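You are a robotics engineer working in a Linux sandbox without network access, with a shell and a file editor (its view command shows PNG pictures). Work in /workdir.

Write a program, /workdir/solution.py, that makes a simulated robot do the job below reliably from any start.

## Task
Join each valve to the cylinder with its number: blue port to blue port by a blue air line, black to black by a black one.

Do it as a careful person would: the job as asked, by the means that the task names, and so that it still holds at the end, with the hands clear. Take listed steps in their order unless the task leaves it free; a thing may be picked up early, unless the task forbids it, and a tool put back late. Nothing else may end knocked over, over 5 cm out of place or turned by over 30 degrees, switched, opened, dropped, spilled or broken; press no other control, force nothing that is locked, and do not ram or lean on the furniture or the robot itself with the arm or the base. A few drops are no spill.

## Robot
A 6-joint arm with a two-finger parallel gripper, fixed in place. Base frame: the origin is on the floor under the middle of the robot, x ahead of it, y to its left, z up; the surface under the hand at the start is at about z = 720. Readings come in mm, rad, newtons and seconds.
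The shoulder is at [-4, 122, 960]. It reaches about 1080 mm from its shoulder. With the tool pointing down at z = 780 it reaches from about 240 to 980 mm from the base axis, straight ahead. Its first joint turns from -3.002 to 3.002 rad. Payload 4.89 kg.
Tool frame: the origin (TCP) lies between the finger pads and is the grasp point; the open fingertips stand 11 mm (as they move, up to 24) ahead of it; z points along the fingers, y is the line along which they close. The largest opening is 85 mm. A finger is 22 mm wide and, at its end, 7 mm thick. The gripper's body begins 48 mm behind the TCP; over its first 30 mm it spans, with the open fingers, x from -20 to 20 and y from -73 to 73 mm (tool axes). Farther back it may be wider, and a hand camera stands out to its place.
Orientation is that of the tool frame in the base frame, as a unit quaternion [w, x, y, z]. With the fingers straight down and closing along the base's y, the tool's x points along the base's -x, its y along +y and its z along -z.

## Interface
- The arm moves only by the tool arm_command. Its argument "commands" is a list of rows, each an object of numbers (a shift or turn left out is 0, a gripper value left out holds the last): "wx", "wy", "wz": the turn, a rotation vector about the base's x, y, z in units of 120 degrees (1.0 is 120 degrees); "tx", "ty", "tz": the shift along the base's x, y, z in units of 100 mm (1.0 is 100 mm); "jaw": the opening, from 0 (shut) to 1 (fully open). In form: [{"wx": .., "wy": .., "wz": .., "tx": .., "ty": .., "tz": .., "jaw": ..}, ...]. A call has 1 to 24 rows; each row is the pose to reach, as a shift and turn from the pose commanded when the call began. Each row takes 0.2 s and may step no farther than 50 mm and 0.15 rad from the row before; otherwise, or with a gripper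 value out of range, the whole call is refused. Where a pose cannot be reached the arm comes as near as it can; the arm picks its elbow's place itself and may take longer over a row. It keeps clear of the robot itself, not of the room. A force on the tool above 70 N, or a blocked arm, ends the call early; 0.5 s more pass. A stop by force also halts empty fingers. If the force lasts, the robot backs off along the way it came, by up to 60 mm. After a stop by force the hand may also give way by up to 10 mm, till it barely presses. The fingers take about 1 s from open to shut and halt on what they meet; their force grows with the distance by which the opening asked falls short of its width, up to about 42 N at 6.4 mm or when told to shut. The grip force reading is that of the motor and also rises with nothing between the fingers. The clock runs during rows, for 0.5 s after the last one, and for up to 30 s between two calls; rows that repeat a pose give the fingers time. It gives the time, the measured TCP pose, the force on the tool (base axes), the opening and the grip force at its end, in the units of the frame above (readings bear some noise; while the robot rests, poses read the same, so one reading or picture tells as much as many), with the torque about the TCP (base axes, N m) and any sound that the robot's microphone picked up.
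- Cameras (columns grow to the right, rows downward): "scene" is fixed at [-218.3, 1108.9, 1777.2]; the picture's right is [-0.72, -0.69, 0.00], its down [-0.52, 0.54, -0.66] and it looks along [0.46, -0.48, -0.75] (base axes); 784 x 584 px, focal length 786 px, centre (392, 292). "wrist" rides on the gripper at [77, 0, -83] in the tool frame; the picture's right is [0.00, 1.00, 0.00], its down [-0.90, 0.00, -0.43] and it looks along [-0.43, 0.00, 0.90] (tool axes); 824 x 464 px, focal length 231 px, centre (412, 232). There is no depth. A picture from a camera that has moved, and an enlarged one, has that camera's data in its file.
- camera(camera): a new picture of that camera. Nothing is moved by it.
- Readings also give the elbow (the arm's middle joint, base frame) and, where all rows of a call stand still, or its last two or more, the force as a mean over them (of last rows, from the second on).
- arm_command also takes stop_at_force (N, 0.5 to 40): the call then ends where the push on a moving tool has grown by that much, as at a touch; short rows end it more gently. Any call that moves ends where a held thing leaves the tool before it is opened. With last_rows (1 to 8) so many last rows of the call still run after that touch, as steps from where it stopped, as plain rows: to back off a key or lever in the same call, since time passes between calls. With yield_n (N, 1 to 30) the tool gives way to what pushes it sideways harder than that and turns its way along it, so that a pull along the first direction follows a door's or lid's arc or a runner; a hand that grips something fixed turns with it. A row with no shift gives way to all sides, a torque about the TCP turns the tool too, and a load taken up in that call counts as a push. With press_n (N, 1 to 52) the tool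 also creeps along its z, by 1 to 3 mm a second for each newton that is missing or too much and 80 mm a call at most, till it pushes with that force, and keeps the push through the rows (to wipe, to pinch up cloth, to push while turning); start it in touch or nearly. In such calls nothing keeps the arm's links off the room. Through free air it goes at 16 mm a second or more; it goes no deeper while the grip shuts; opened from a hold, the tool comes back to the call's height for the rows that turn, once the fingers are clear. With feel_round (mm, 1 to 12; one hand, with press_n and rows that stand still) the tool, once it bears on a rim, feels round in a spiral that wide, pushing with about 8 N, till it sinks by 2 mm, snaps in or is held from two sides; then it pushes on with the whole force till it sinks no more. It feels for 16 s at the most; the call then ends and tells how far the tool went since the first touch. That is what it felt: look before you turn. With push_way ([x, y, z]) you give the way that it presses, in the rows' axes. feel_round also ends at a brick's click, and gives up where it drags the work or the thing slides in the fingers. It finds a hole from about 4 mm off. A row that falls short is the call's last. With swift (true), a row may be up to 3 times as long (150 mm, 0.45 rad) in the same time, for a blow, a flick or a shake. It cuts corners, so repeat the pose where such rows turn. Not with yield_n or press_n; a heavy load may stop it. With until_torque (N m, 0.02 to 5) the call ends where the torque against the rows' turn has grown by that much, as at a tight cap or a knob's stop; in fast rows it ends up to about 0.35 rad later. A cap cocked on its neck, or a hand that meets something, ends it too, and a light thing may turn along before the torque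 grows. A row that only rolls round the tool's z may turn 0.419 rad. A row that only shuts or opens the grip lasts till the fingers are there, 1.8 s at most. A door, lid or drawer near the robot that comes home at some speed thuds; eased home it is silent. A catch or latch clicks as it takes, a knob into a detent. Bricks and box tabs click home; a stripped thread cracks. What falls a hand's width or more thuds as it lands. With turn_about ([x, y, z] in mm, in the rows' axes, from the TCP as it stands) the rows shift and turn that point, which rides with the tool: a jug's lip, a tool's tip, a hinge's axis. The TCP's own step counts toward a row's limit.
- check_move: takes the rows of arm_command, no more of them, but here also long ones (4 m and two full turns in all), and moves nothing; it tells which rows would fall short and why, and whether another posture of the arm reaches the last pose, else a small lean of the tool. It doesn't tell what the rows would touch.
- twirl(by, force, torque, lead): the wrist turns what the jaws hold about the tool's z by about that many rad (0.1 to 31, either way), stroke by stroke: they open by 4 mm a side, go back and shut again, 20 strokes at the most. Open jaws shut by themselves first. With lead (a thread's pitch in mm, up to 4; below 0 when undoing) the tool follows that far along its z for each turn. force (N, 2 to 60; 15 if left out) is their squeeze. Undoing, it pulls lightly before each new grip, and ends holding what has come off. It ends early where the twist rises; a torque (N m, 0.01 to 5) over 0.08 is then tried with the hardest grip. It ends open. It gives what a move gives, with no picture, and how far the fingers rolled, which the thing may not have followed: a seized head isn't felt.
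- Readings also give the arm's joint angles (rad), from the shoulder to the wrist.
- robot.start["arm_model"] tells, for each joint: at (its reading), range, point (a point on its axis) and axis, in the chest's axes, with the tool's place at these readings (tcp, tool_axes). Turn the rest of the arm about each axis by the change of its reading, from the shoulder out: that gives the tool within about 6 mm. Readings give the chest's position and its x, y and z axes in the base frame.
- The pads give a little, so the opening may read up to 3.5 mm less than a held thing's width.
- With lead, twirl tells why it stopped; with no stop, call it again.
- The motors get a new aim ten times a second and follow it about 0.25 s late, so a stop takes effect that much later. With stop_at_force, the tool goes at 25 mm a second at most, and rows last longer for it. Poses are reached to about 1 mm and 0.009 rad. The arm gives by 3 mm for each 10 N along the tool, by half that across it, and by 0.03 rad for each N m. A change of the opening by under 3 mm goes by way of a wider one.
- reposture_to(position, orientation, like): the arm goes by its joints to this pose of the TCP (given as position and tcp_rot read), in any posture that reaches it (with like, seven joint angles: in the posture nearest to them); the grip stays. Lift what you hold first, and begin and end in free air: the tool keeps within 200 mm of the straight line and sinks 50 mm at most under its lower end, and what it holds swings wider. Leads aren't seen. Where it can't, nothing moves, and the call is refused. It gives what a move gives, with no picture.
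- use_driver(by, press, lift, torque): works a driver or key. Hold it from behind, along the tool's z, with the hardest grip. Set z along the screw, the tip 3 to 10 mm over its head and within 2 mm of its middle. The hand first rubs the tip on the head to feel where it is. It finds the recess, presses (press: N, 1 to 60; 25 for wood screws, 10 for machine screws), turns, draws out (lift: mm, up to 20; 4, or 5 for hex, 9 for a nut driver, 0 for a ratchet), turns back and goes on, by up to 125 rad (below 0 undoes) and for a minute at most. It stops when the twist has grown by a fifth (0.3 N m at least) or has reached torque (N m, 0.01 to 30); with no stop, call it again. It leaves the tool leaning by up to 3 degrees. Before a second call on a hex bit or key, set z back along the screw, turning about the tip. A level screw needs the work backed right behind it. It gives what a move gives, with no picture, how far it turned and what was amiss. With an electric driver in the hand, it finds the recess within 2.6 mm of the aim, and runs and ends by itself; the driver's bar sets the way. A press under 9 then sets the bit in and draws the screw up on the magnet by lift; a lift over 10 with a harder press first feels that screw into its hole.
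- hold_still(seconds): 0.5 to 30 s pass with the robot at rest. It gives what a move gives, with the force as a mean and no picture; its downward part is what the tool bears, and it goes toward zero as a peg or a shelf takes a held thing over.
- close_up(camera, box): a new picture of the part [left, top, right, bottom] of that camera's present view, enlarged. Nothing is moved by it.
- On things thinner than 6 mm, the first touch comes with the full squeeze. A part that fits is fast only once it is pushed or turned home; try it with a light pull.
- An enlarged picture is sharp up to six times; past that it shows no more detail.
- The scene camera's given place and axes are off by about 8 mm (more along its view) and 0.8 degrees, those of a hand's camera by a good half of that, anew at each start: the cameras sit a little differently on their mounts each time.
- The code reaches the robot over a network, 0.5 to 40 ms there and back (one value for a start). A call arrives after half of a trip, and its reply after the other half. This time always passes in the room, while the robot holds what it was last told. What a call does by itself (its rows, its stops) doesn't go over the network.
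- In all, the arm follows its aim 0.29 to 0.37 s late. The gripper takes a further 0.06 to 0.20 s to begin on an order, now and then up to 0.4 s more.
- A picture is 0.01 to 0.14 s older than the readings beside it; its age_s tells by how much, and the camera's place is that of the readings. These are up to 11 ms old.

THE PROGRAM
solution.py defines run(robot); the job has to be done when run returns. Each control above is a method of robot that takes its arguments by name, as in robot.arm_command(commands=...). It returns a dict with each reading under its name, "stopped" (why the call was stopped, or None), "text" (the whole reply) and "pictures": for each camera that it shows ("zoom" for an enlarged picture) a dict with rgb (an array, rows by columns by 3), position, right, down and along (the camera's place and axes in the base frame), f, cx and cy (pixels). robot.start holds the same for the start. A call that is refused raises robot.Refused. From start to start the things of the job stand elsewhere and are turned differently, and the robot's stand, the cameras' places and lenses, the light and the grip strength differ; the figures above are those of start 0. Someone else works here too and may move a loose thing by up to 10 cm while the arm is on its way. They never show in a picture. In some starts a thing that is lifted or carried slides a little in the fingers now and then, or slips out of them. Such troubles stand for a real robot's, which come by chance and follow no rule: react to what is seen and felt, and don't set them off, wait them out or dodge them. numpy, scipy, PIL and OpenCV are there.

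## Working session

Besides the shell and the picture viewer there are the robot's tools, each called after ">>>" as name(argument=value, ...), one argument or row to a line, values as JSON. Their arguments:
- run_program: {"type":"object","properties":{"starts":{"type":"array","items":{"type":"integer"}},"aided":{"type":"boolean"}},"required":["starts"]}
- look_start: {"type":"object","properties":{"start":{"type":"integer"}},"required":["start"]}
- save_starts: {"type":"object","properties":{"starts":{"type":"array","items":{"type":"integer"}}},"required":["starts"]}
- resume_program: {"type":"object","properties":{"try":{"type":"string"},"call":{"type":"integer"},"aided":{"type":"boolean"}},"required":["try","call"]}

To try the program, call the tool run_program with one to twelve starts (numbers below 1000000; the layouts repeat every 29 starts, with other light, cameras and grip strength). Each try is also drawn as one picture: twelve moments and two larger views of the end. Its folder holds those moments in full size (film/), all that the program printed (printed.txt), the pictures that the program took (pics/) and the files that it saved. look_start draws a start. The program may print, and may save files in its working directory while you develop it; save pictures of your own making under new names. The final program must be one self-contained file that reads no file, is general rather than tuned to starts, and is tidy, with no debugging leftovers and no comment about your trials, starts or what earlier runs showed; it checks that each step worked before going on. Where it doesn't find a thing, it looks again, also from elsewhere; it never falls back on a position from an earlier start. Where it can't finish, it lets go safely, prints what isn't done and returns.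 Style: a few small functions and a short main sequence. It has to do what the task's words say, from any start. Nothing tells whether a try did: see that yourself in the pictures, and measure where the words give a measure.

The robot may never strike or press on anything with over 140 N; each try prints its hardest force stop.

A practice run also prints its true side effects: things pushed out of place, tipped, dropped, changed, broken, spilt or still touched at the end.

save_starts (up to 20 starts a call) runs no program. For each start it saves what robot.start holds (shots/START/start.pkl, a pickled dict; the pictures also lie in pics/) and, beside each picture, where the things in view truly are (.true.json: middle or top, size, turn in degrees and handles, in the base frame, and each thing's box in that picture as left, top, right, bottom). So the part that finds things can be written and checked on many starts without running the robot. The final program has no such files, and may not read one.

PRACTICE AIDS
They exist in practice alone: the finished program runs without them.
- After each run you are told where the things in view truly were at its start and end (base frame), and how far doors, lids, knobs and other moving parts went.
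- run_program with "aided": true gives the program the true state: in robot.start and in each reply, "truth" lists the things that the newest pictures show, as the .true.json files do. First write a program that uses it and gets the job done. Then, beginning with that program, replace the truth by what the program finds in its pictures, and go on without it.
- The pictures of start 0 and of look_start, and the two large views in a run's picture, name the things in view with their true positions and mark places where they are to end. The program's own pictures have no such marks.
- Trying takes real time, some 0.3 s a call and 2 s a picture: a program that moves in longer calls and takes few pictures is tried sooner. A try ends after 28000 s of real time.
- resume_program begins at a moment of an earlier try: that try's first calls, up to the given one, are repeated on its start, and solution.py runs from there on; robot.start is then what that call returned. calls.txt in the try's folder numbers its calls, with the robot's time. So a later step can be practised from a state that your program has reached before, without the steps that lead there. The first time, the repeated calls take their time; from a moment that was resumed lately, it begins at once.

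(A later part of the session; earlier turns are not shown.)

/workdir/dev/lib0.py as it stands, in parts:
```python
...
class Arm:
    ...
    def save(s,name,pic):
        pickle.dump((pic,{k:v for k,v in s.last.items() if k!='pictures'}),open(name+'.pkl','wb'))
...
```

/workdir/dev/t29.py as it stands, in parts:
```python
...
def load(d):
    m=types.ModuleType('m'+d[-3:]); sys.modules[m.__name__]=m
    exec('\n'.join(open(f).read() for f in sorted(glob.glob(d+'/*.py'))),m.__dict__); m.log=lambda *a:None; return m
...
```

>>> run_program(
  starts=[300,301,302,303,304,305,306,307,308,309,310,311],
  aided=false,
)

```text
start 300: the program ran to its end; ended at 1690 s after 598 calls; force stops 0; side effects: none; picture: runs/030_start300/film.png
truly, at the start (base frame, mm): air line middle [178.0, 681.0, 723.0]; hose coupling middle [235.0, 580.0, 727.0], turned 35.0 degrees; hose coupling middle [271.0, 605.0, 727.0], turned -145.0 degrees; air line middle [102.0, 708.0, 723.0]; hose coupling middle [160.0, 602.0, 727.0], turned 41.0 degrees; hose coupling middle [195.0, 630.0, 727.0], turned 42.0 degrees; air line middle [37.0, 661.0, 723.0]; hose coupling middle [90.0, 553.0, 727.0], turned 38.0 degrees; hose coupling middle [126.0, 579.0, 727.0], turned -144.0 degrees; air line middle [207.0, 783.0, 723.0]; hose coupling middle [267.0, 678.0, 727.0], turned 41.0 degrees; hose coupling middle [301.0, 707.0, 727.0], turned -140.0 degrees; air line middle [453.0, 274.0, 723.0]; hose coupling middle [409.0, 368.0, 727.0], turned -145.0 degrees; hose coupling middle [443.0, 397.0, 727.0], turned 41.0 degrees; air line middle [589.0, 258.0, 723.0]
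truly, at the end (base frame, mm): air line middle [371.0, 498.0, 812.0]; hose coupling middle [342.0, 404.0, 774.0], turned -22.0 degrees; hose coupling middle [435.0, 543.0, 780.0], turned -82.0 degrees; air line middle [380.0, 533.0, 835.0]; hose coupling middle [311.0, 436.0, 774.0], turned -159.0 degrees; hose coupling middle [339.0, 639.0, 780.0], turned -83.0 degrees; air line middle [345.0, 527.0, 784.0]; hose coupling middle [387.0, 591.0, 780.0], turned 75.0 degrees; hose coupling middle [249.0, 498.0, 774.0], turned -58.0 degrees; air line middle [395.0, 524.0, 819.0]; hose coupling middle [484.0, 495.0, 780.0], turned -115.0 degrees; hose coupling middle [280.0, 467.0, 774.0], turned -124.0 degrees; air line middle [403.0, 569.0, 798.0]; hose coupling middle [511.0, 522.0, 780.0], turned 105.0 degrees; hose coupling middle [308.0, 495.0, 774.0], turned 97.0 degrees; air line middle [390.0, 569.0, 796.0]
Trying again: the coupling does not go into its port.
Trying again: the coupling slipped out of the fingers.
All eight lines are joined.

start 301: the program ran to its end; ended at 1699 s after 578 calls; force stops 0; side effects: none; picture: runs/030_start301/film.png
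truly, at the start (base frame, mm): air line middle [211.0, 781.0, 723.0]; hose coupling middle [281.0, 683.0, 727.0], turned 46.0 degrees; hose coupling middle [313.0, 715.0, 727.0], turned -135.0 degrees; air line middle [169.0, 835.0, 725.0]; hose coupling middle [221.0, 724.0, 727.0], turned 32.0 degrees; hose coupling middle [243.0, 746.0, 727.0], turned 23.0 degrees; air line middle [113.0, 667.0, 723.0]; hose coupling middle [197.0, 580.0, 727.0], turned 56.0 degrees; hose coupling middle [223.0, 616.0, 727.0], turned -126.0 degrees; air line middle [234.0, 885.0, 723.0]; hose coupling middle [295.0, 781.0, 727.0], turned 42.0 degrees; hose coupling middle [329.0, 810.0, 727.0], turned -140.0 degrees; air line middle [549.0, 338.0, 727.0]; hose coupling middle [436.0, 375.0, 727.0], turned -120.0 degrees; hose coupling middle [458.0, 414.0, 727.0], turned -120.0 degrees; air line middle [690.0, 327.0, 723.0]
truly, at the end (base frame, mm): air line middle [421.0, 558.0, 831.0]; hose coupling middle [519.0, 530.0, 780.0], turned -141.0 degrees; hose coupling middle [315.0, 502.0, 774.0], turned -126.0 degrees; air line middle [412.0, 570.0, 830.0]; hose coupling middle [375.0, 675.0, 780.0], turned 142.0 degrees; hose coupling middle [346.0, 471.0, 774.0], turned -101.0 degrees; air line middle [379.0, 545.0, 814.0]; hose coupling middle [377.0, 440.0, 775.0], turned -32.0 degrees; hose coupling middle [471.0, 579.0, 781.0], turned 160.0 degrees; air line middle [392.0, 538.0, 827.0]; hose coupling middle [284.0, 533.0, 774.0], turned -126.0 degrees; hose coupling middle [423.0, 627.0, 780.0], turned -121.0 degrees; air line middle [407.0, 646.0, 787.0]; hose coupling middle [451.0, 654.0, 780.0], turned -178.0 degrees; hose coupling middle [312.0, 562.0, 774.0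], turned -58.0 degrees; air line middle [420.0, 600.0, 813.0]
All eight lines are joined.

start 302: the program ran to its end; ended at 1572 s after 548 calls; force stops 0; side effects: none; picture: runs/030_start302/film.png
truly, at the start (base frame, mm): air line middle [188.0, 826.0, 723.0]; hose coupling middle [249.0, 722.0, 727.0], turned 42.0 degrees; hose coupling middle [283.0, 751.0, 727.0], turned -140.0 degrees; air line middle [134.0, 777.0, 723.0]; hose coupling middle [187.0, 669.0, 727.0], turned 38.0 degrees; hose coupling middle [223.0, 695.0, 727.0], turned -144.0 degrees; air line middle [144.0, 658.0, 723.0]; hose coupling middle [182.0, 543.0, 727.0], turned 30.0 degrees; hose coupling middle [221.0, 565.0, 727.0], turned -152.0 degrees; air line middle [288.0, 918.0, 723.0]; hose coupling middle [366.0, 826.0, 727.0], turned 52.0 degrees; hose coupling middle [394.0, 861.0, 727.0], turned -130.0 degrees; air line middle [559.0, 201.0, 723.0]; hose coupling middle [461.0, 272.0, 727.0], turned -137.0 degrees; hose coupling middle [493.0, 303.0, 727.0], turned -145.0 degrees; air line middle [690.0, 364.0, 723.0]
truly, at the end (base frame, mm): air line middle [348.0, 589.0, 804.0]; hose coupling middle [346.0, 471.0, 774.0], turned -111.0 degrees; hose coupling middle [375.0, 675.0, 780.0], turned -148.0 degrees; air line middle [404.0, 563.0, 814.0]; hose coupling middle [422.0, 627.0, 780.0], turned 108.0 degrees; hose coupling middle [284.0, 533.0, 774.0], turned -50.0 degrees; air line middle [461.0, 521.0, 786.0]; hose coupling middle [471.0, 578.0, 780.0], turned 113.0 degrees; hose coupling middle [378.0, 440.0, 774.0], turned -36.0 degrees; air line middle [433.0, 566.0, 828.0]; hose coupling middle [315.0, 502.0, 774.0],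 turned -112.0 degrees; hose coupling middle [519.0, 530.0, 780.0], turned -63.0 degrees; air line middle [361.0, 651.0, 777.0]; hose coupling middle [450.0, 654.0, 780.0], turned -173.0 degrees; hose coupling middle [313.0, 561.0, 774.0], turned -41.0 degrees; air line middle [453.0, 589.0, 798.0]
All eight lines are joined.

start 303: the program ran to its end; ended at 1679 s after 564 calls; force stops 0; side effects: none; picture: runs/030_start303/film.png
truly, at the start (base frame, mm): air line middle [129.0, 823.0, 725.0]; hose coupling middle [190.0, 713.0, 727.0], turned 36.0 degrees; hose coupling middle [213.0, 746.0, 727.0], turned 23.0 degrees; air line middle [87.0, 716.0, 723.0]; hose coupling middle [152.0, 614.0, 727.0], turned 44.0 degrees; hose coupling middle [184.0, 644.0, 727.0], turned -138.0 degrees; air line middle [9.0, 689.0, 723.0]; hose coupling middle [71.0, 585.0, 727.0], turned 43.0 degrees; hose coupling middle [104.0, 615.0, 727.0], turned -139.0 degrees; air line middle [194.0, 759.0, 723.0]; hose coupling middle [277.0, 672.0, 727.0], turned 63.0 degrees; hose coupling middle [304.0, 708.0, 727.0], turned -126.0 degrees; air line middle [437.0, 225.0, 723.0]; hose coupling middle [341.0, 298.0, 727.0], turned -138.0 degrees; hose coupling middle [374.0, 328.0, 727.0], turned -146.0 degrees; air line middle [664.0, 346.0, 723.0]
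truly, at the end (base frame, mm): air line middle [386.0, 537.0, 825.0]; hose coupling middle [339.0, 639.0, 780.0], turned 145.0 degrees; hose coupling middle [311.0, 436.0, 774.0], turned -136.0 degrees; air line middle [296.0, 573.0, 777.0]; hose coupling middle [249.0, 498.0, 774.0], turned -57.0 degrees; hose coupling middle [387.0, 591.0, 780.0], turned -126.0 degrees; air line middle [373.0, 511.0, 810.0]; hose coupling middle [343.0, 405.0, 774.0], turned -26.0 degrees; hose coupling middle [436.0, 543.0, 780.0], turned -73.0 degrees; air line middle [401.0, 495.0, 816.0]; hose coupling middle [280.0, 466.0, 774.0], turned -132.0 degrees; hose coupling middle [483.0, 496.0, 780.0], turned -177.0 degrees; air line middle [407.0, 550.0, 803.0]; hose coupling middle [339.0, 464.0, 774.0], turned 23.0 degrees; hose coupling middle [367.0, 667.0, 780.0], turned 91.0 degrees; air line middle [407.0, 563.0, 797.0]
All eight lines are joined.

start 304: the program ran to its end; ended at 2245 s after 779 calls; force stops 0; side effects: none; picture: runs/030_start304/film.png
truly, at the start (base frame, mm): air line middle [321.0, 725.0, 723.0]; hose coupling middle [364.0, 612.0, 727.0], turned 32.0 degrees; hose coupling middle [402.0, 635.0, 727.0], turned -149.0 degrees; air line middle [223.0, 516.0, 723.0]; hose coupling middle [331.0, 462.0, 727.0], turned 75.0 degrees; hose coupling middle [343.0, 505.0, 727.0], turned -106.0 degrees; air line middle [193.0, 652.0, 723.0]; hose coupling middle [260.0, 552.0, 727.0], turned 46.0 degrees; hose coupling middle [292.0, 583.0, 727.0], turned -136.0 degrees; air line middle [345.0, 842.0, 723.0]; hose coupling middle [377.0, 725.0, 727.0], turned 27.0 degrees; hose coupling middle [418.0, 745.0, 727.0],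 turned -155.0 degrees; air line middle [642.0, 138.0, 724.0]; hose coupling middle [533.0, 201.0, 727.0], turned 55.0 degrees; hose coupling middle [569.0, 226.0, 727.0], turned 42.0 degrees; air line middle [756.0, 180.0, 723.0]
truly, at the end (base frame, mm): air line middle [492.0, 459.0, 824.0]; hose coupling middle [453.0, 364.0, 775.0], turned -113.0 degrees; hose coupling middle [481.0, 569.0, 780.0], turned -175.0 degrees; air line middle [490.0, 431.0, 830.0]; hose coupling middle [577.0, 472.0, 780.0], turned -20.0 degrees; hose coupling middle [483.0, 333.0, 775.0], turned -33.0 degrees; air line middle [505.0, 473.0, 813.0]; hose coupling middle [529.0, 520.0, 781.0], turned 116.0 degrees; hose coupling middle [390.0, 427.0, 774.0], turned -56.0 degrees; air line middle [546.0, 433.0, 819.0]; hose coupling middle [421.0, 396.0, 774.0], turned -106.0 degrees; hose coupling middle [625.0, 424.0, 780.0], turned -22.0 degrees; air line middle [520.0, 473.0, 787.0]; hose coupling middle [604.0, 500.0, 780.0], turned 178.0 degrees; hose coupling middle [512.0, 362.0, 774.0], turned 20.0 degrees; air line middle [515.0, 537.0, 820.0]
Trying again: the coupling does not go into its port.
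Trying again: the coupling slipped out of the fingers.
Trying again: the coupling does not go into its port.
All eight lines are joined.

start 305: the program ran to its end; ended at 1919 s after 686 calls; force stops 0; side effects: none; picture: runs/030_start305/film.png
truly, at the start (base frame, mm): air line middle [200.0, 642.0, 723.0]; hose coupling middle [249.0, 531.0, 727.0], turned 74.0 degrees; hose coupling middle [286.0, 557.0, 727.0], turned -147.0 degrees; air line middle [63.0, 673.0, 724.0]; hose coupling middle [172.0, 613.0, 727.0], turned -111.0 degrees; hose coupling middle [180.0, 658.0, 727.0], turned -114.0 degrees; air line middle [35.0, 645.0, 724.0]; hose coupling middle [107.0, 548.0, 727.0], turned -136.0 degrees; hose coupling middle [138.0, 581.0, 727.0], turned -6.0 degrees; air line middle [300.0, 850.0, 723.0]; hose coupling middle [306.0, 729.0, 727.0], turned 15.0 degrees; hose coupling middle [350.0, 740.0, 727.0], turned -167.0 degrees; air line middle [601.0, 181.0, 725.0]; hose coupling middle [481.0, 174.0, 727.0], turned 82.0 degrees; hose coupling middle [485.0, 216.0, 727.0], turned 75.0 degrees; air line middle [698.0, 307.0, 723.0]
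truly, at the end (base frame, mm): air line middle [411.0, 493.0, 816.0]; hose coupling middle [346.0, 400.0, 774.0], turned -143.0 degrees; hose coupling middle [375.0, 604.0, 780.0], turned -94.0 degrees; air line middle [321.0, 556.0, 811.0]; hose coupling middle [284.0, 463.0, 774.0], turned 93.0 degrees; hose coupling middle [422.0, 556.0, 781.0], turned 176.0 degrees; air line middle [411.0, 468.0, 811.0]; hose coupling middle [377.0, 369.0, 774.0], turned -35.0 degrees; hose coupling middle [471.0, 508.0, 780.0], turned -112.0 degrees; air line middle [436.0, 454.0, 800.0]; hose coupling middle [315.0, 431.0, 774.0], turned -149.0 degrees; hose coupling middle [519.0, 460.0, 780.0], turned -9.0 degrees; air line middle [440.0, 533.0, 824.0]; hose coupling middle [546.0, 487.0, 780.0], turned 161.0 degrees; hose coupling middle [344.0, 460.0, 774.0], turned 42.0 degrees; air line middle [369.0, 586.0, 798.0]
Trying again: the coupling slipped out of the fingers.
Trying again: the coupling does not go into its port.
Trying again: the fingers missed the coupling.
Trying again: the coupling slipped out of the fingers.
All eight lines are joined.

start 306: the program ran to its end; ended at 1589 s after 560 calls; force stops 0; side effects: none; picture: runs/030_start306/film.png
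truly, at the start (base frame, mm): air line middle [345.0, 732.0, 723.0]; hose coupling middle [412.0, 629.0, 727.0], turned -137.0 degrees; hose coupling middle [442.0, 663.0, 727.0], turned -139.0 degrees; air line middle [274.0, 783.0, 724.0]; hose coupling middle [326.0, 672.0, 727.0], turned -146.0 degrees; hose coupling middle [357.0, 698.0, 727.0], turned -145.0 degrees; air line middle [212.0, 730.0, 723.0]; hose coupling middle [256.0, 618.0, 727.0], turned 33.0 degrees; hose coupling middle [294.0, 642.0, 727.0], turned -148.0 degrees; air line middle [280.0, 909.0, 723.0]; hose coupling middle [344.0, 807.0, 727.0], turned 44.0 degrees; hose coupling middle [377.0, 837.0, 727.0], turned -138.0 degrees; air line middle [646.0, 311.0, 723.0]; hose coupling middle [526.0, 327.0, 727.0], turned -110.0 degrees; hose coupling middle [540.0, 370.0, 727.0], turned -119.0 degrees; air line middle [793.0, 371.0, 723.0]
truly, at the end (base frame, mm): air line middle [475.0, 581.0, 796.0]; hose coupling middle [488.0, 471.0, 774.0], turned -124.0 degrees; hose coupling middle [516.0, 675.0, 780.0], turned -150.0 degrees; air line middle [483.0, 622.0, 787.0]; hose coupling middle [426.0, 533.0, 774.0], turned -82.0 degrees; hose coupling middle [564.0, 627.0, 780.0], turned -119.0 degrees; air line middle [586.0, 516.0, 789.0]; hose coupling middle [612.0, 579.0, 780.0], turned 58.0 degrees; hose coupling middle [519.0, 440.0, 774.0], turned -40.0 degrees; air line middle [579.0, 520.0, 812.0]; hose coupling middle [456.0, 502.0, 774.0], turned -143.0 degrees; hose coupling middle [660.0, 531.0, 780.0], turned -172.0 degrees; air line middle [591.0, 586.0, 798.0]; hose coupling middle [688.0, 558.0, 780.0], turned -123.0 degrees; hose coupling middle [485.0, 531.0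, 774.0], turned 34.0 degrees; air line middle [557.0, 607.0, 802.0]
All eight lines are joined.

start 307: the program ran to its end; ended at 1867 s after 616 calls; force stops 0; side effects: none; picture: runs/030_start307/film.png
truly, at the start (base frame, mm): air line middle [229.0, 693.0, 723.0]; hose coupling middle [299.0, 592.0, 727.0], turned 52.0 degrees; hose coupling middle [327.0, 627.0, 727.0], turned -128.0 degrees; air line middle [139.0, 687.0, 723.0]; hose coupling middle [224.0, 603.0, 727.0], turned 53.0 degrees; hose coupling middle [243.0, 627.0, 727.0], turned -128.0 degrees; air line middle [53.0, 623.0, 724.0]; hose coupling middle [141.0, 543.0, 728.0], turned -85.0 degrees; hose coupling middle [160.0, 587.0, 727.0], turned 80.0 degrees; air line middle [273.0, 746.0, 723.0]; hose coupling middle [352.0, 655.0, 727.0], turned 53.0 degrees; hose coupling middle [380.0, 690.0, 727.0], turned -129.0 degrees; air line middle [592.0, 137.0, 724.0]; hose coupling middle [472.0, 153.0, 727.0], turned -111.0 degrees; hose coupling middle [490.0, 207.0, 727.0], turned -113.0 degrees; air line middle [543.0, 206.0, 724.0]
truly, at the end (base frame, mm): air line middle [456.0, 459.0, 798.0]; hose coupling middle [382.0, 365.0, 774.0], turned -140.0 degrees; hose coupling middle [410.0, 568.0, 780.0], turned -4.0 degrees; air line middle [391.0, 506.0, 788.0]; hose coupling middle [320.0, 427.0, 774.0], turned -94.0 degrees; hose coupling middle [458.0, 520.0, 780.0], turned -140.0 degrees; air line middle [423.0, 435.0, 794.0]; hose coupling middle [506.0, 472.0, 780.0], turned 48.0 degrees; hose coupling middle [413.0, 334.0, 774.0], turned 144.0 degrees; air line middle [472.0, 416.0, 792.0]; hose coupling middle [351.0, 396.0, 774.0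], turned -141.0 degrees; hose coupling middle [554.0, 424.0, 780.0], turned -148.0 degrees; air line middle [385.0, 510.0, 781.0]; hose coupling middle [438.0, 596.0, 780.0], turned -85.0 degrees; hose coupling middle [410.0, 393.0, 774.0], turned 34.0 degrees; air line middle [527.0, 435.0, 789.0]
Trying again: the coupling slipped out of the fingers.
All eight lines are joined.

start 308: the program ran to its end; ended at 1591 s after 533 calls; force stops 0; side effects: none; picture: runs/030_start308/film.png
truly, at the start (base frame, mm): air line middle [274.0, 722.0, 723.0]; hose coupling middle [356.0, 633.0, 727.0], turned 54.0 degrees; hose coupling middle [383.0, 669.0, 727.0], turned -128.0 degrees; air line middle [177.0, 707.0, 723.0]; hose coupling middle [252.0, 622.0, 727.0], turned 53.0 degrees; hose coupling middle [285.0, 643.0, 727.0], turned -156.0 degrees; air line middle [158.0, 613.0, 723.0]; hose coupling middle [200.0, 500.0, 727.0], turned 31.0 degrees; hose coupling middle [239.0, 523.0, 727.0], turned -149.0 degrees; air line middle [415.0, 829.0, 723.0]; hose coupling middle [445.0, 712.0, 727.0], turned 26.0 degrees; hose coupling middle [486.0, 731.0, 727.0], turned -156.0 degrees; air line middle [569.0, 202.0, 724.0]; hose coupling middle [463.0, 250.0, 727.0], turned -116.0 degrees; hose coupling middle [482.0, 290.0, 727.0], turned 68.0 degrees; air line middle [672.0, 347.0, 723.0]
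truly, at the end (base frame, mm): air line middle [495.0, 501.0, 811.0]; hose coupling middle [445.0, 604.0, 780.0], turned -178.0 degrees; hose coupling middle [417.0, 400.0, 774.0], turned -137.0 degrees; air line middle [459.0, 508.0, 788.0]; hose coupling middle [494.0, 556.0, 780.0], turned 87.0 degrees; hose coupling middle [355.0, 462.0, 774.0], turned -72.0 degrees; air line middle [450.0, 458.0, 787.0]; hose coupling middle [448.0, 369.0, 774.0], turned -33.0 degrees; hose coupling middle [542.0, 508.0, 780.0], turned -159.0 degrees; air line middle [501.0, 403.0, 837.0]; hose coupling middle [386.0, 431.0, 774.0], turned -145.0 degrees; hose coupling middle [590.0, 460.0, 780.0], turned -130.0 degrees; air line middle [433.0, 575.0, 784.0]; hose coupling middle [521.0, 583.0, 780.0], turned 178.0 degrees; hose coupling middle [383.0, 491.0, 774.0], turned -49.0 degrees; air line middle [579.0, 446.0, 799.0]
All eight lines are joined.

start 309: the program ran to its end; ended at 1521 s after 515 calls; force stops 0; side effects: none; picture: runs/030_start309/film.png
truly, at the start (base frame, mm): air line middle [384.0, 734.0, 723.0]; hose coupling middle [417.0, 618.0, 727.0], turned 28.0 degrees; hose coupling middle [457.0, 638.0, 727.0], turned -154.0 degrees; air line middle [262.0, 732.0, 723.0]; hose coupling middle [300.0, 618.0, 727.0], turned 30.0 degrees; hose coupling middle [339.0, 640.0, 727.0], turned -151.0 degrees; air line middle [197.0, 572.0, 723.0]; hose coupling middle [278.0, 483.0, 727.0], turned 54.0 degrees; hose coupling middle [305.0, 518.0, 727.0], turned -128.0 degrees; air line middle [396.0, 828.0, 723.0]; hose coupling middle [490.0, 751.0, 727.0], turned 63.0 degrees; hose coupling middle [512.0, 791.0, 727.0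], turned -119.0 degrees; air line middle [666.0, 210.0, 723.0]; hose coupling middle [546.0, 227.0, 727.0], turned -110.0 degrees; hose coupling middle [561.0, 270.0, 727.0], turned -116.0 degrees; air line middle [821.0, 262.0, 723.0]
truly, at the end (base frame, mm): air line middle [566.0, 499.0, 823.0]; hose coupling middle [516.0, 604.0, 780.0], turned 145.0 degrees; hose coupling middle [488.0, 400.0, 774.0], turned -140.0 degrees; air line middle [534.0, 495.0, 799.0]; hose coupling middle [564.0, 556.0, 780.0], turned 73.0 degrees; hose coupling middle [426.0, 462.0, 774.0], turned -69.0 degrees; air line middle [601.0, 454.0, 793.0]; hose coupling middle [612.0, 508.0, 780.0], turned -149.0 degrees; hose coupling middle [519.0, 369.0, 774.0], turned -44.0 degrees; air line middle [560.0, 504.0, 828.0]; hose coupling middle [457.0, 431.0, 774.0], turned -101.0 degrees; hose coupling middle [660.0, 459.0, 780.0], turned -16.0 degrees; air line middle [604.0, 432.0, 776.0]; hose coupling middle [485.0, 460.0, 774.0], turned 14.0 degrees; hose coupling middle [688.0, 487.0, 780.0], turned 111.0 degrees; air line middle [492.0, 549.0, 791.0]
All eight lines are joined.

start 310: the program ran to its end; ended at 1708 s after 590 calls; force stops 0; side effects: none; picture: runs/030_start310/film.png
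truly, at the start (base frame, mm): air line middle [125.0, 713.0, 724.0]; hose coupling middle [196.0, 616.0, 727.0], turned 47.0 degrees; hose coupling middle [227.0, 648.0, 727.0], turned 47.0 degrees; air line middle [34.0, 758.0, 723.0]; hose coupling middle [107.0, 662.0, 727.0], turned 49.0 degrees; hose coupling middle [137.0, 695.0, 727.0], turned -133.0 degrees; air line middle [71.0, 638.0, 723.0]; hose coupling middle [105.0, 527.0, 727.0], turned 19.0 degrees; hose coupling middle [148.0, 541.0, 727.0], turned -162.0 degrees; air line middle [289.0, 898.0, 723.0]; hose coupling middle [320.0, 785.0, 727.0], turned 20.0 degrees; hose coupling middle [362.0, 799.0, 727.0], turned -161.0 degrees; air line middle [359.0, 262.0, 723.0]; hose coupling middle [287.0, 363.0, 727.0], turned -165.0 degrees; hose coupling middle [330.0, 376.0, 727.0], turned 17.0 degrees; air line middle [501.0, 365.0, 723.0]
truly, at the end (base frame, mm): air line middle [402.0, 520.0, 811.0]; hose coupling middle [400.0, 579.0, 780.0], turned 130.0 degrees; hose coupling middle [307.0, 440.0, 774.0], turned -41.0 degrees; air line middle [306.0, 617.0, 781.0]; hose coupling middle [353.0, 626.0, 780.0], turned -123.0 degrees; hose coupling middle [214.0, 533.0, 774.0], turned -72.0 degrees; air line middle [284.0, 591.0, 800.0]; hose coupling middle [276.0, 471.0, 774.0], turned -112.0 degrees; hose coupling middle [304.0, 675.0, 780.0], turned -146.0 degrees; air line middle [361.0, 468.0, 812.0]; hose coupling middle [448.0, 531.0, 780.0], turned 43.0 degrees; hose coupling middle [245.0, 502.0, 774.0], turned -125.0 degrees; air line middle [276.0, 612.0, 785.0]; hose coupling middle [332.0, 702.0, 780.0], turned -92.0 degrees; hose coupling middle [304.0, 499.0, 774.0], turned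 56.0 degrees; air line middle [333.0, 555.0, 781.0]
All eight lines are joined.

start 311: the program ran to its end; ended at 1731 s after 601 calls; force stops 0; side effects: none; picture: runs/030_start311/film.png
truly, at the start (base frame, mm): air line middle [329.0, 766.0, 723.0]; hose coupling middle [377.0, 655.0, 727.0], turned 35.0 degrees; hose coupling middle [414.0, 680.0, 727.0], turned -147.0 degrees; air line middle [196.0, 568.0, 725.0]; hose coupling middle [293.0, 495.0, 727.0], turned 72.0 degrees; hose coupling middle [308.0, 537.0, 727.0], turned -110.0 degrees; air line middle [184.0, 691.0, 723.0]; hose coupling middle [225.0, 578.0, 727.0], turned 32.0 degrees; hose coupling middle [264.0, 600.0, 727.0], turned -150.0 degrees; air line middle [461.0, 872.0, 723.0]; hose coupling middle [525.0, 770.0, 727.0], turned 42.0 degrees; hose coupling middle [559.0, 800.0, 727.0], turned -139.0 degrees; air line middle [531.0, 212.0, 722.0]; hose coupling middle [484.0, 324.0, 727.0], turned 12.0 degrees; hose coupling middle [528.0, 334.0, 727.0], turned 12.0 degrees; air line middle [756.0, 256.0, 723.0]
truly, at the end (base frame, mm): air line middle [424.0, 545.0, 812.0]; hose coupling middle [452.0, 436.0, 774.0], turned -124.0 degrees; hose coupling middle [481.0, 639.0, 780.0], turned 148.0 degrees; air line middle [487.0, 506.0, 791.0]; hose coupling middle [484.0, 405.0, 774.0], turned -52.0 degrees; hose coupling middle [577.0, 543.0, 780.0], turned -162.0 degrees; air line middle [508.0, 555.0, 800.0]; hose coupling middle [529.0, 591.0, 780.0], turned 138.0 degrees; hose coupling middle [390.0, 498.0, 774.0], turned -92.0 degrees; air line middle [537.0, 440.0, 822.0]; hose coupling middle [421.0, 467.0, 774.0], turned -124.0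 degrees; hose coupling middle [625.0, 496.0, 780.0], turned -107.0 degrees; air line middle [535.0, 578.0, 790.0]; hose coupling middle [481.0, 464.0, 774.0], turned 47.0 degrees; hose coupling middle [509.0, 667.0, 780.0], turned 86.0 degrees; air line middle [560.0, 474.0, 778.0]
Trying again: the coupling does not go into its port.
All eight lines are joined.
```

```bash
cd /workdir; md5sum solution.py; ls runs | grep ^030; ls runs/030_start300 runs/030_start300/film; ls runs/030_start300/pics | wc -l; ls runs/030_start300/pics | tail -14; cat runs/030_start300/printed.txt; tail -8 runs/030_start300/calls.txt | cut -c1-250
```

```text
e94196ca1d6a6fa5a5602344d22df6e3  solution.py
030_start300
030_start301
030_start302
030_start303
030_start304
030_start305
030_start306
030_start307
030_start308
030_start309
030_start310
030_start311
runs/030_start300:
calls.txt
film
film.png
pics
printed.txt
solution.py

runs/030_start300/film:
00_0s.png
01_39s.png
02_102s.png
03_179s.png
04_263s.png
05_383s.png
06_539s.png
07_758s.png
08_1000s.png
09_1243s.png
10_1454s.png
11_1690s.png
390
639_zoom.json
639_zoom.png
641_zoom.json
641_zoom.png
648_zoom.json
648_zoom.png
650_zoom.json
650_zoom.png
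652_zoom.json
652_zoom.png
654_zoom.json
654_zoom.png
656_zoom.json
656_zoom.png
Trying again: the coupling does not go into its port.
Trying again: the coupling slipped out of the fingers.
All eight lines are joined.
591 1680.6 s arm_command
592 1680.6 s close_up
593 1683.7 s arm_command
594 1683.7 s close_up
595 1686.8 s arm_command
596 1686.8 s close_up
597 1689.8 s arm_command
598 1689.9 s close_up
```

View /workdir/runs/030_start304/film.png

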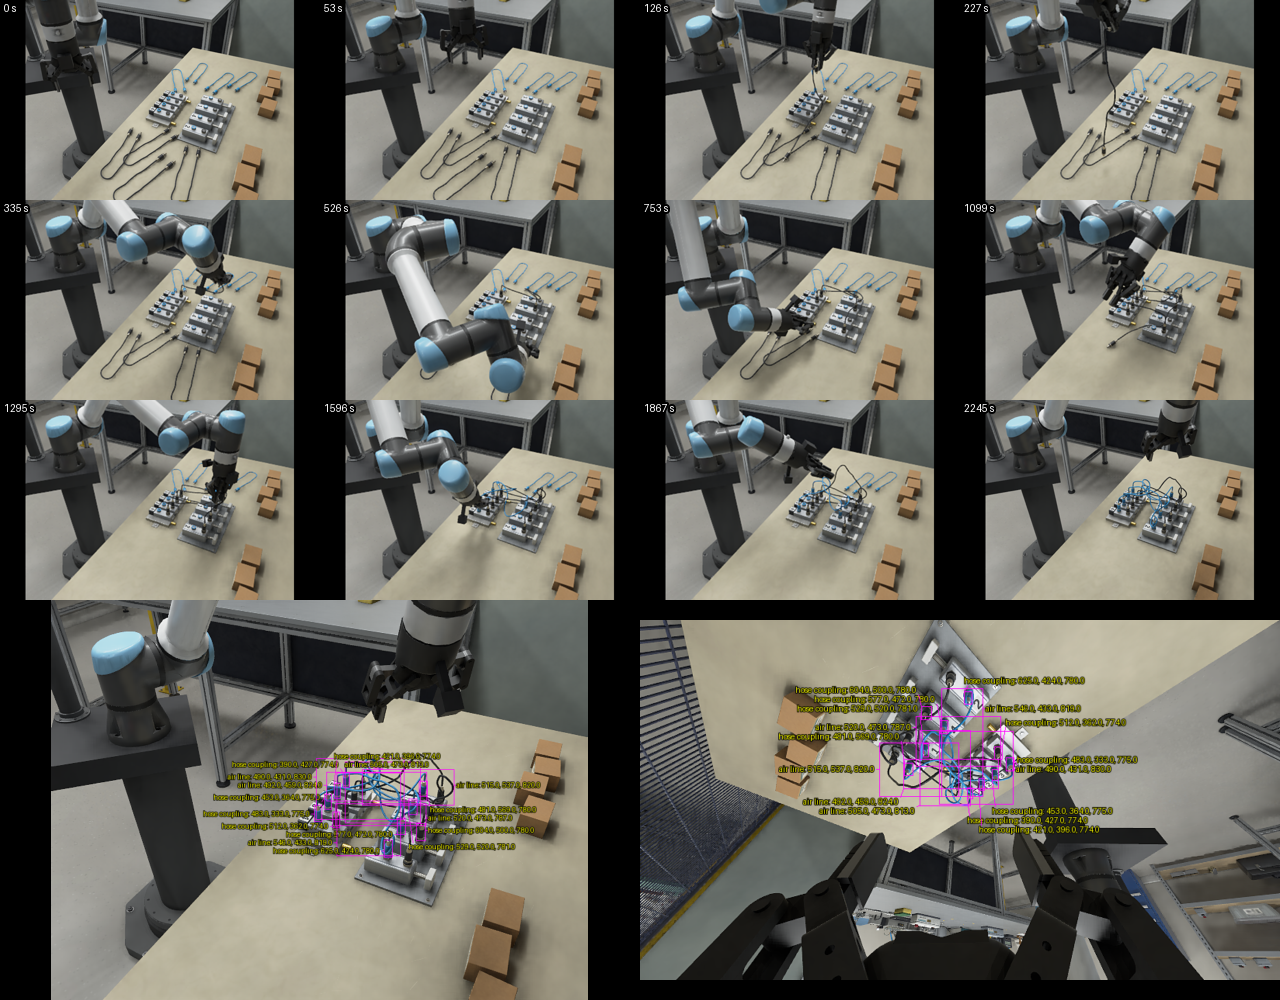

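```bash
cd /workdir; cat > dev/final_check.py <<'P'
import glob,json,sys
import numpy as np
from PIL import Image,ImageDraw
# listed end places (x,y of valve end, x,y of cylinder end): four blue lines, then one black
T={300:[(342,404,435,543),(311,436,339,639),(249,498,387,591),(280,467,484,495),(308,495,511,522)],
301:[(315,502,519,530),(346,471,375,675),(377,440,471,579),(284,533,423,627),(312,562,451,654)],
302:[(346,471,375,675),(284,533,422,627),(378,440,471,578),(315,502,519,530),(313,561,450,654)],
303:[(311,436,339,639),(249,498,387,591),(343,405,436,543),(280,466,483,496),(339,464,367,667)],
304:[(453,364,481,569),(483,333,577,472),(390,427,529,520),(421,396,625,424),(512,362,604,500)],
305:[(346,400,375,604),(284,463,422,556),(377,369,471,508),(315,431,519,460),(344,460,546,487)],
306:[(488,471,516,675),(426,533,564,627),(519,440,612,579),(456,502,660,531),(485,531,688,558)],
307:[(382,365,410,568),(320,427,458,520),(413,334,506,472),(351,396,554,424),(410,393,438,596)],
308:[(417,400,445,604),(355,462,494,556),(448,369,542,508),(386,431,590,460),(383,491,521,583)],
309:[(488,400,516,604),(426,462,564,556),(519,369,612,508),(457,431,660,459),(485,460,688,487)],
310:[(307,440,400,579),(214,533,353,626),(276,471,304,675),(245,502,448,531),(304,499,332,702)],
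311:[(452,436,481,639),(484,405,577,543),(390,498,529,591),(421,467,625,496),(481,464,509,667)]}
for s,L in T.items():
    L=np.array(L,float); al=np.array([-1,1])/2**.5
    v,c=L[:4,:2]@al,L[:4,2:]@al
    rv,rc=v.argsort().argsort(),c.argsort().argsort()
    kv,kc=np.abs(v-L[4,:2]@al).argmin(),np.abs(c-L[4,2:]@al).argmin()
    files=sorted(glob.glob(f'runs/030_start{s}/pics/*_zoom.json'),key=lambda f:int(f.split('/')[-1].split('_')[0]))
    pos=np.array([json.load(open(f))['position'] for f in files])
    top=[f for f,p in zip(files,pos) if np.linalg.norm(p-pos[-3])<3]
    print(s,'blue valve->cyl',rc[rv.argsort()],'listed black line matches its blue:',kv==kc,'inspections',len(top))
    json.dump([[f.replace('.json','.png') for f in top],[f.replace('.json','.png') for f in files[-5:]]],open(f'dev/fin{s}.json','w'))
P
python3 dev/final_check.py
python3 - <<'P'
import json
from PIL import Image,ImageDraw
top,last=json.load(open('/workdir/dev/fin300.json'))
fs=[top[0],top[len(top)//2],last[2],last[0],last[1],last[4]]
W=Image.new('RGB',(824*2,464*3))
for i,f in enumerate(fs): W.paste(Image.open('/workdir/'+f).convert('RGB').resize((824,464)),(824*(i%2),464*(i//2)))
W.save('/workdir/dev/v.png')
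P
```

```text
300 blue valve->cyl [1 3 0 2] listed black line matches its blue: True inspections 5
301 blue valve->cyl [1 3 0 2] listed black line matches its blue: True inspections 11
302 blue valve->cyl [1 3 0 2] listed black line matches its blue: True inspections 4
303 blue valve->cyl [1 3 0 2] listed black line matches its blue: True inspections 9
304 blue valve->cyl [1 3 0 2] listed black line matches its blue: True inspections 16
305 blue valve->cyl [1 3 0 2] listed black line matches its blue: True inspections 13
306 blue valve->cyl [1 3 0 2] listed black line matches its blue: True inspections 10
307 blue valve->cyl [1 3 0 2] listed black line matches its blue: True inspections 9
308 blue valve->cyl [1 3 0 2] listed black line matches its blue: True inspections 9
309 blue valve->cyl [1 3 0 2] listed black line matches its blue: True inspections 7
310 blue valve->cyl [1 3 0 2] listed black line matches its blue: True inspections 10
311 blue valve->cyl [1 3 0 2] listed black line matches its blue: True inspections 9
```

View /workdir/dev/v.png

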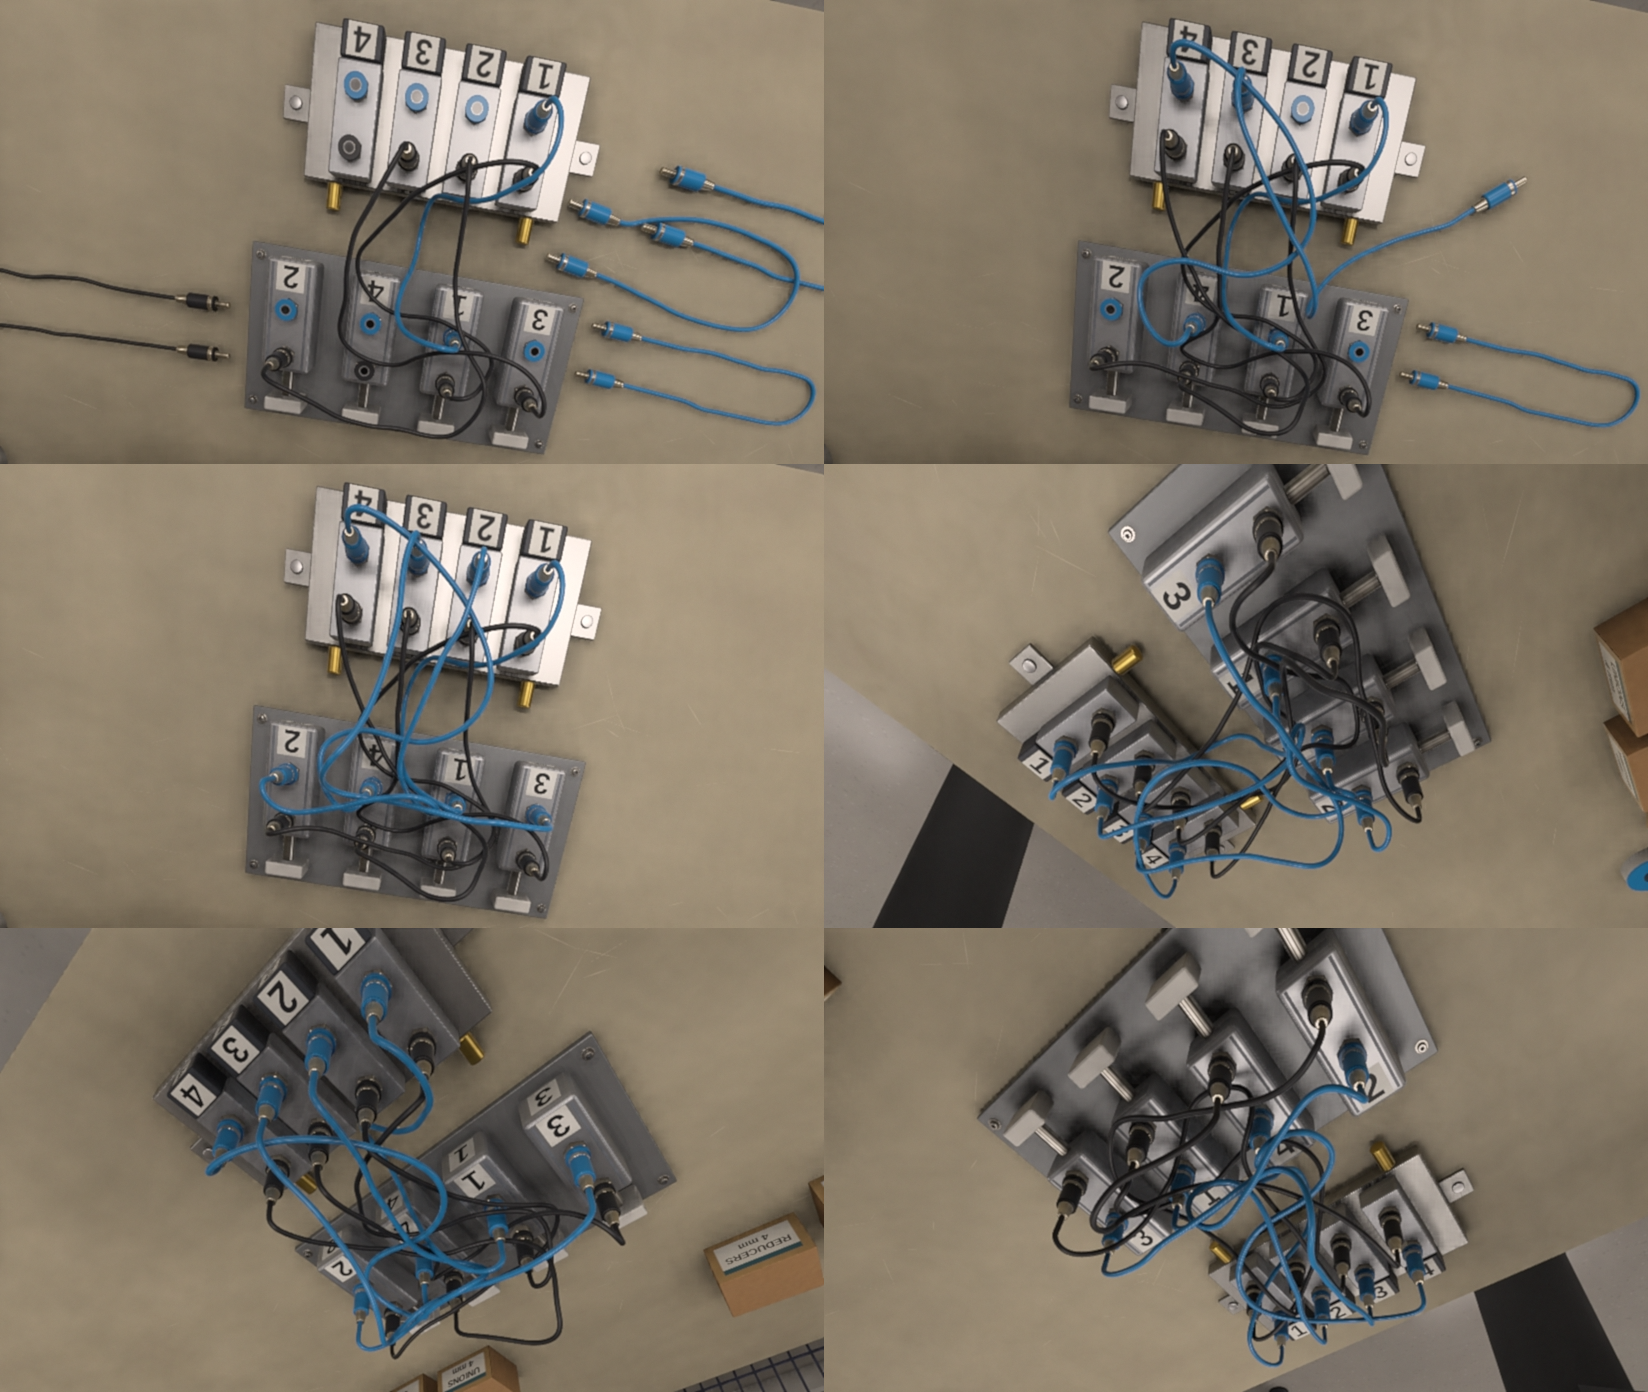

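```bash
cd /workdir; python3 - <<'P'
import json,glob
import numpy as np
from PIL import Image,ImageDraw
for g,group in enumerate([range(300,304),range(304,308),range(308,312)]):
    W=Image.new('RGB',(412*5,464*4))
    for r,s in enumerate(group):
        top,last=json.load(open(f'dev/fin{s}.json'))
        n=len(top)
        idx=sorted(set([min(1,n-1),min(2,n-1),min(3,n-1),max(0,int(n*0.55)),n-1])) if n>5 else list(range(n))
        for c,i in enumerate(idx):
            im=Image.open(top[i]).convert('RGB').resize((824,464)).crop((210,0,622,464))
            ImageDraw.Draw(im).text((4,4),f'{s} #{i+1}/{n}',fill=(255,255,0))
            W.paste(im,(412*c,464*r))
    W.save(f'dev/fin_{g}.png')
P
```

```text
(no output)
```

View /workdir/dev/fin_0.png

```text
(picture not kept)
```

View /workdir/dev/fin_1.png

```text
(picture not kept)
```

View /workdir/dev/fin_2.png

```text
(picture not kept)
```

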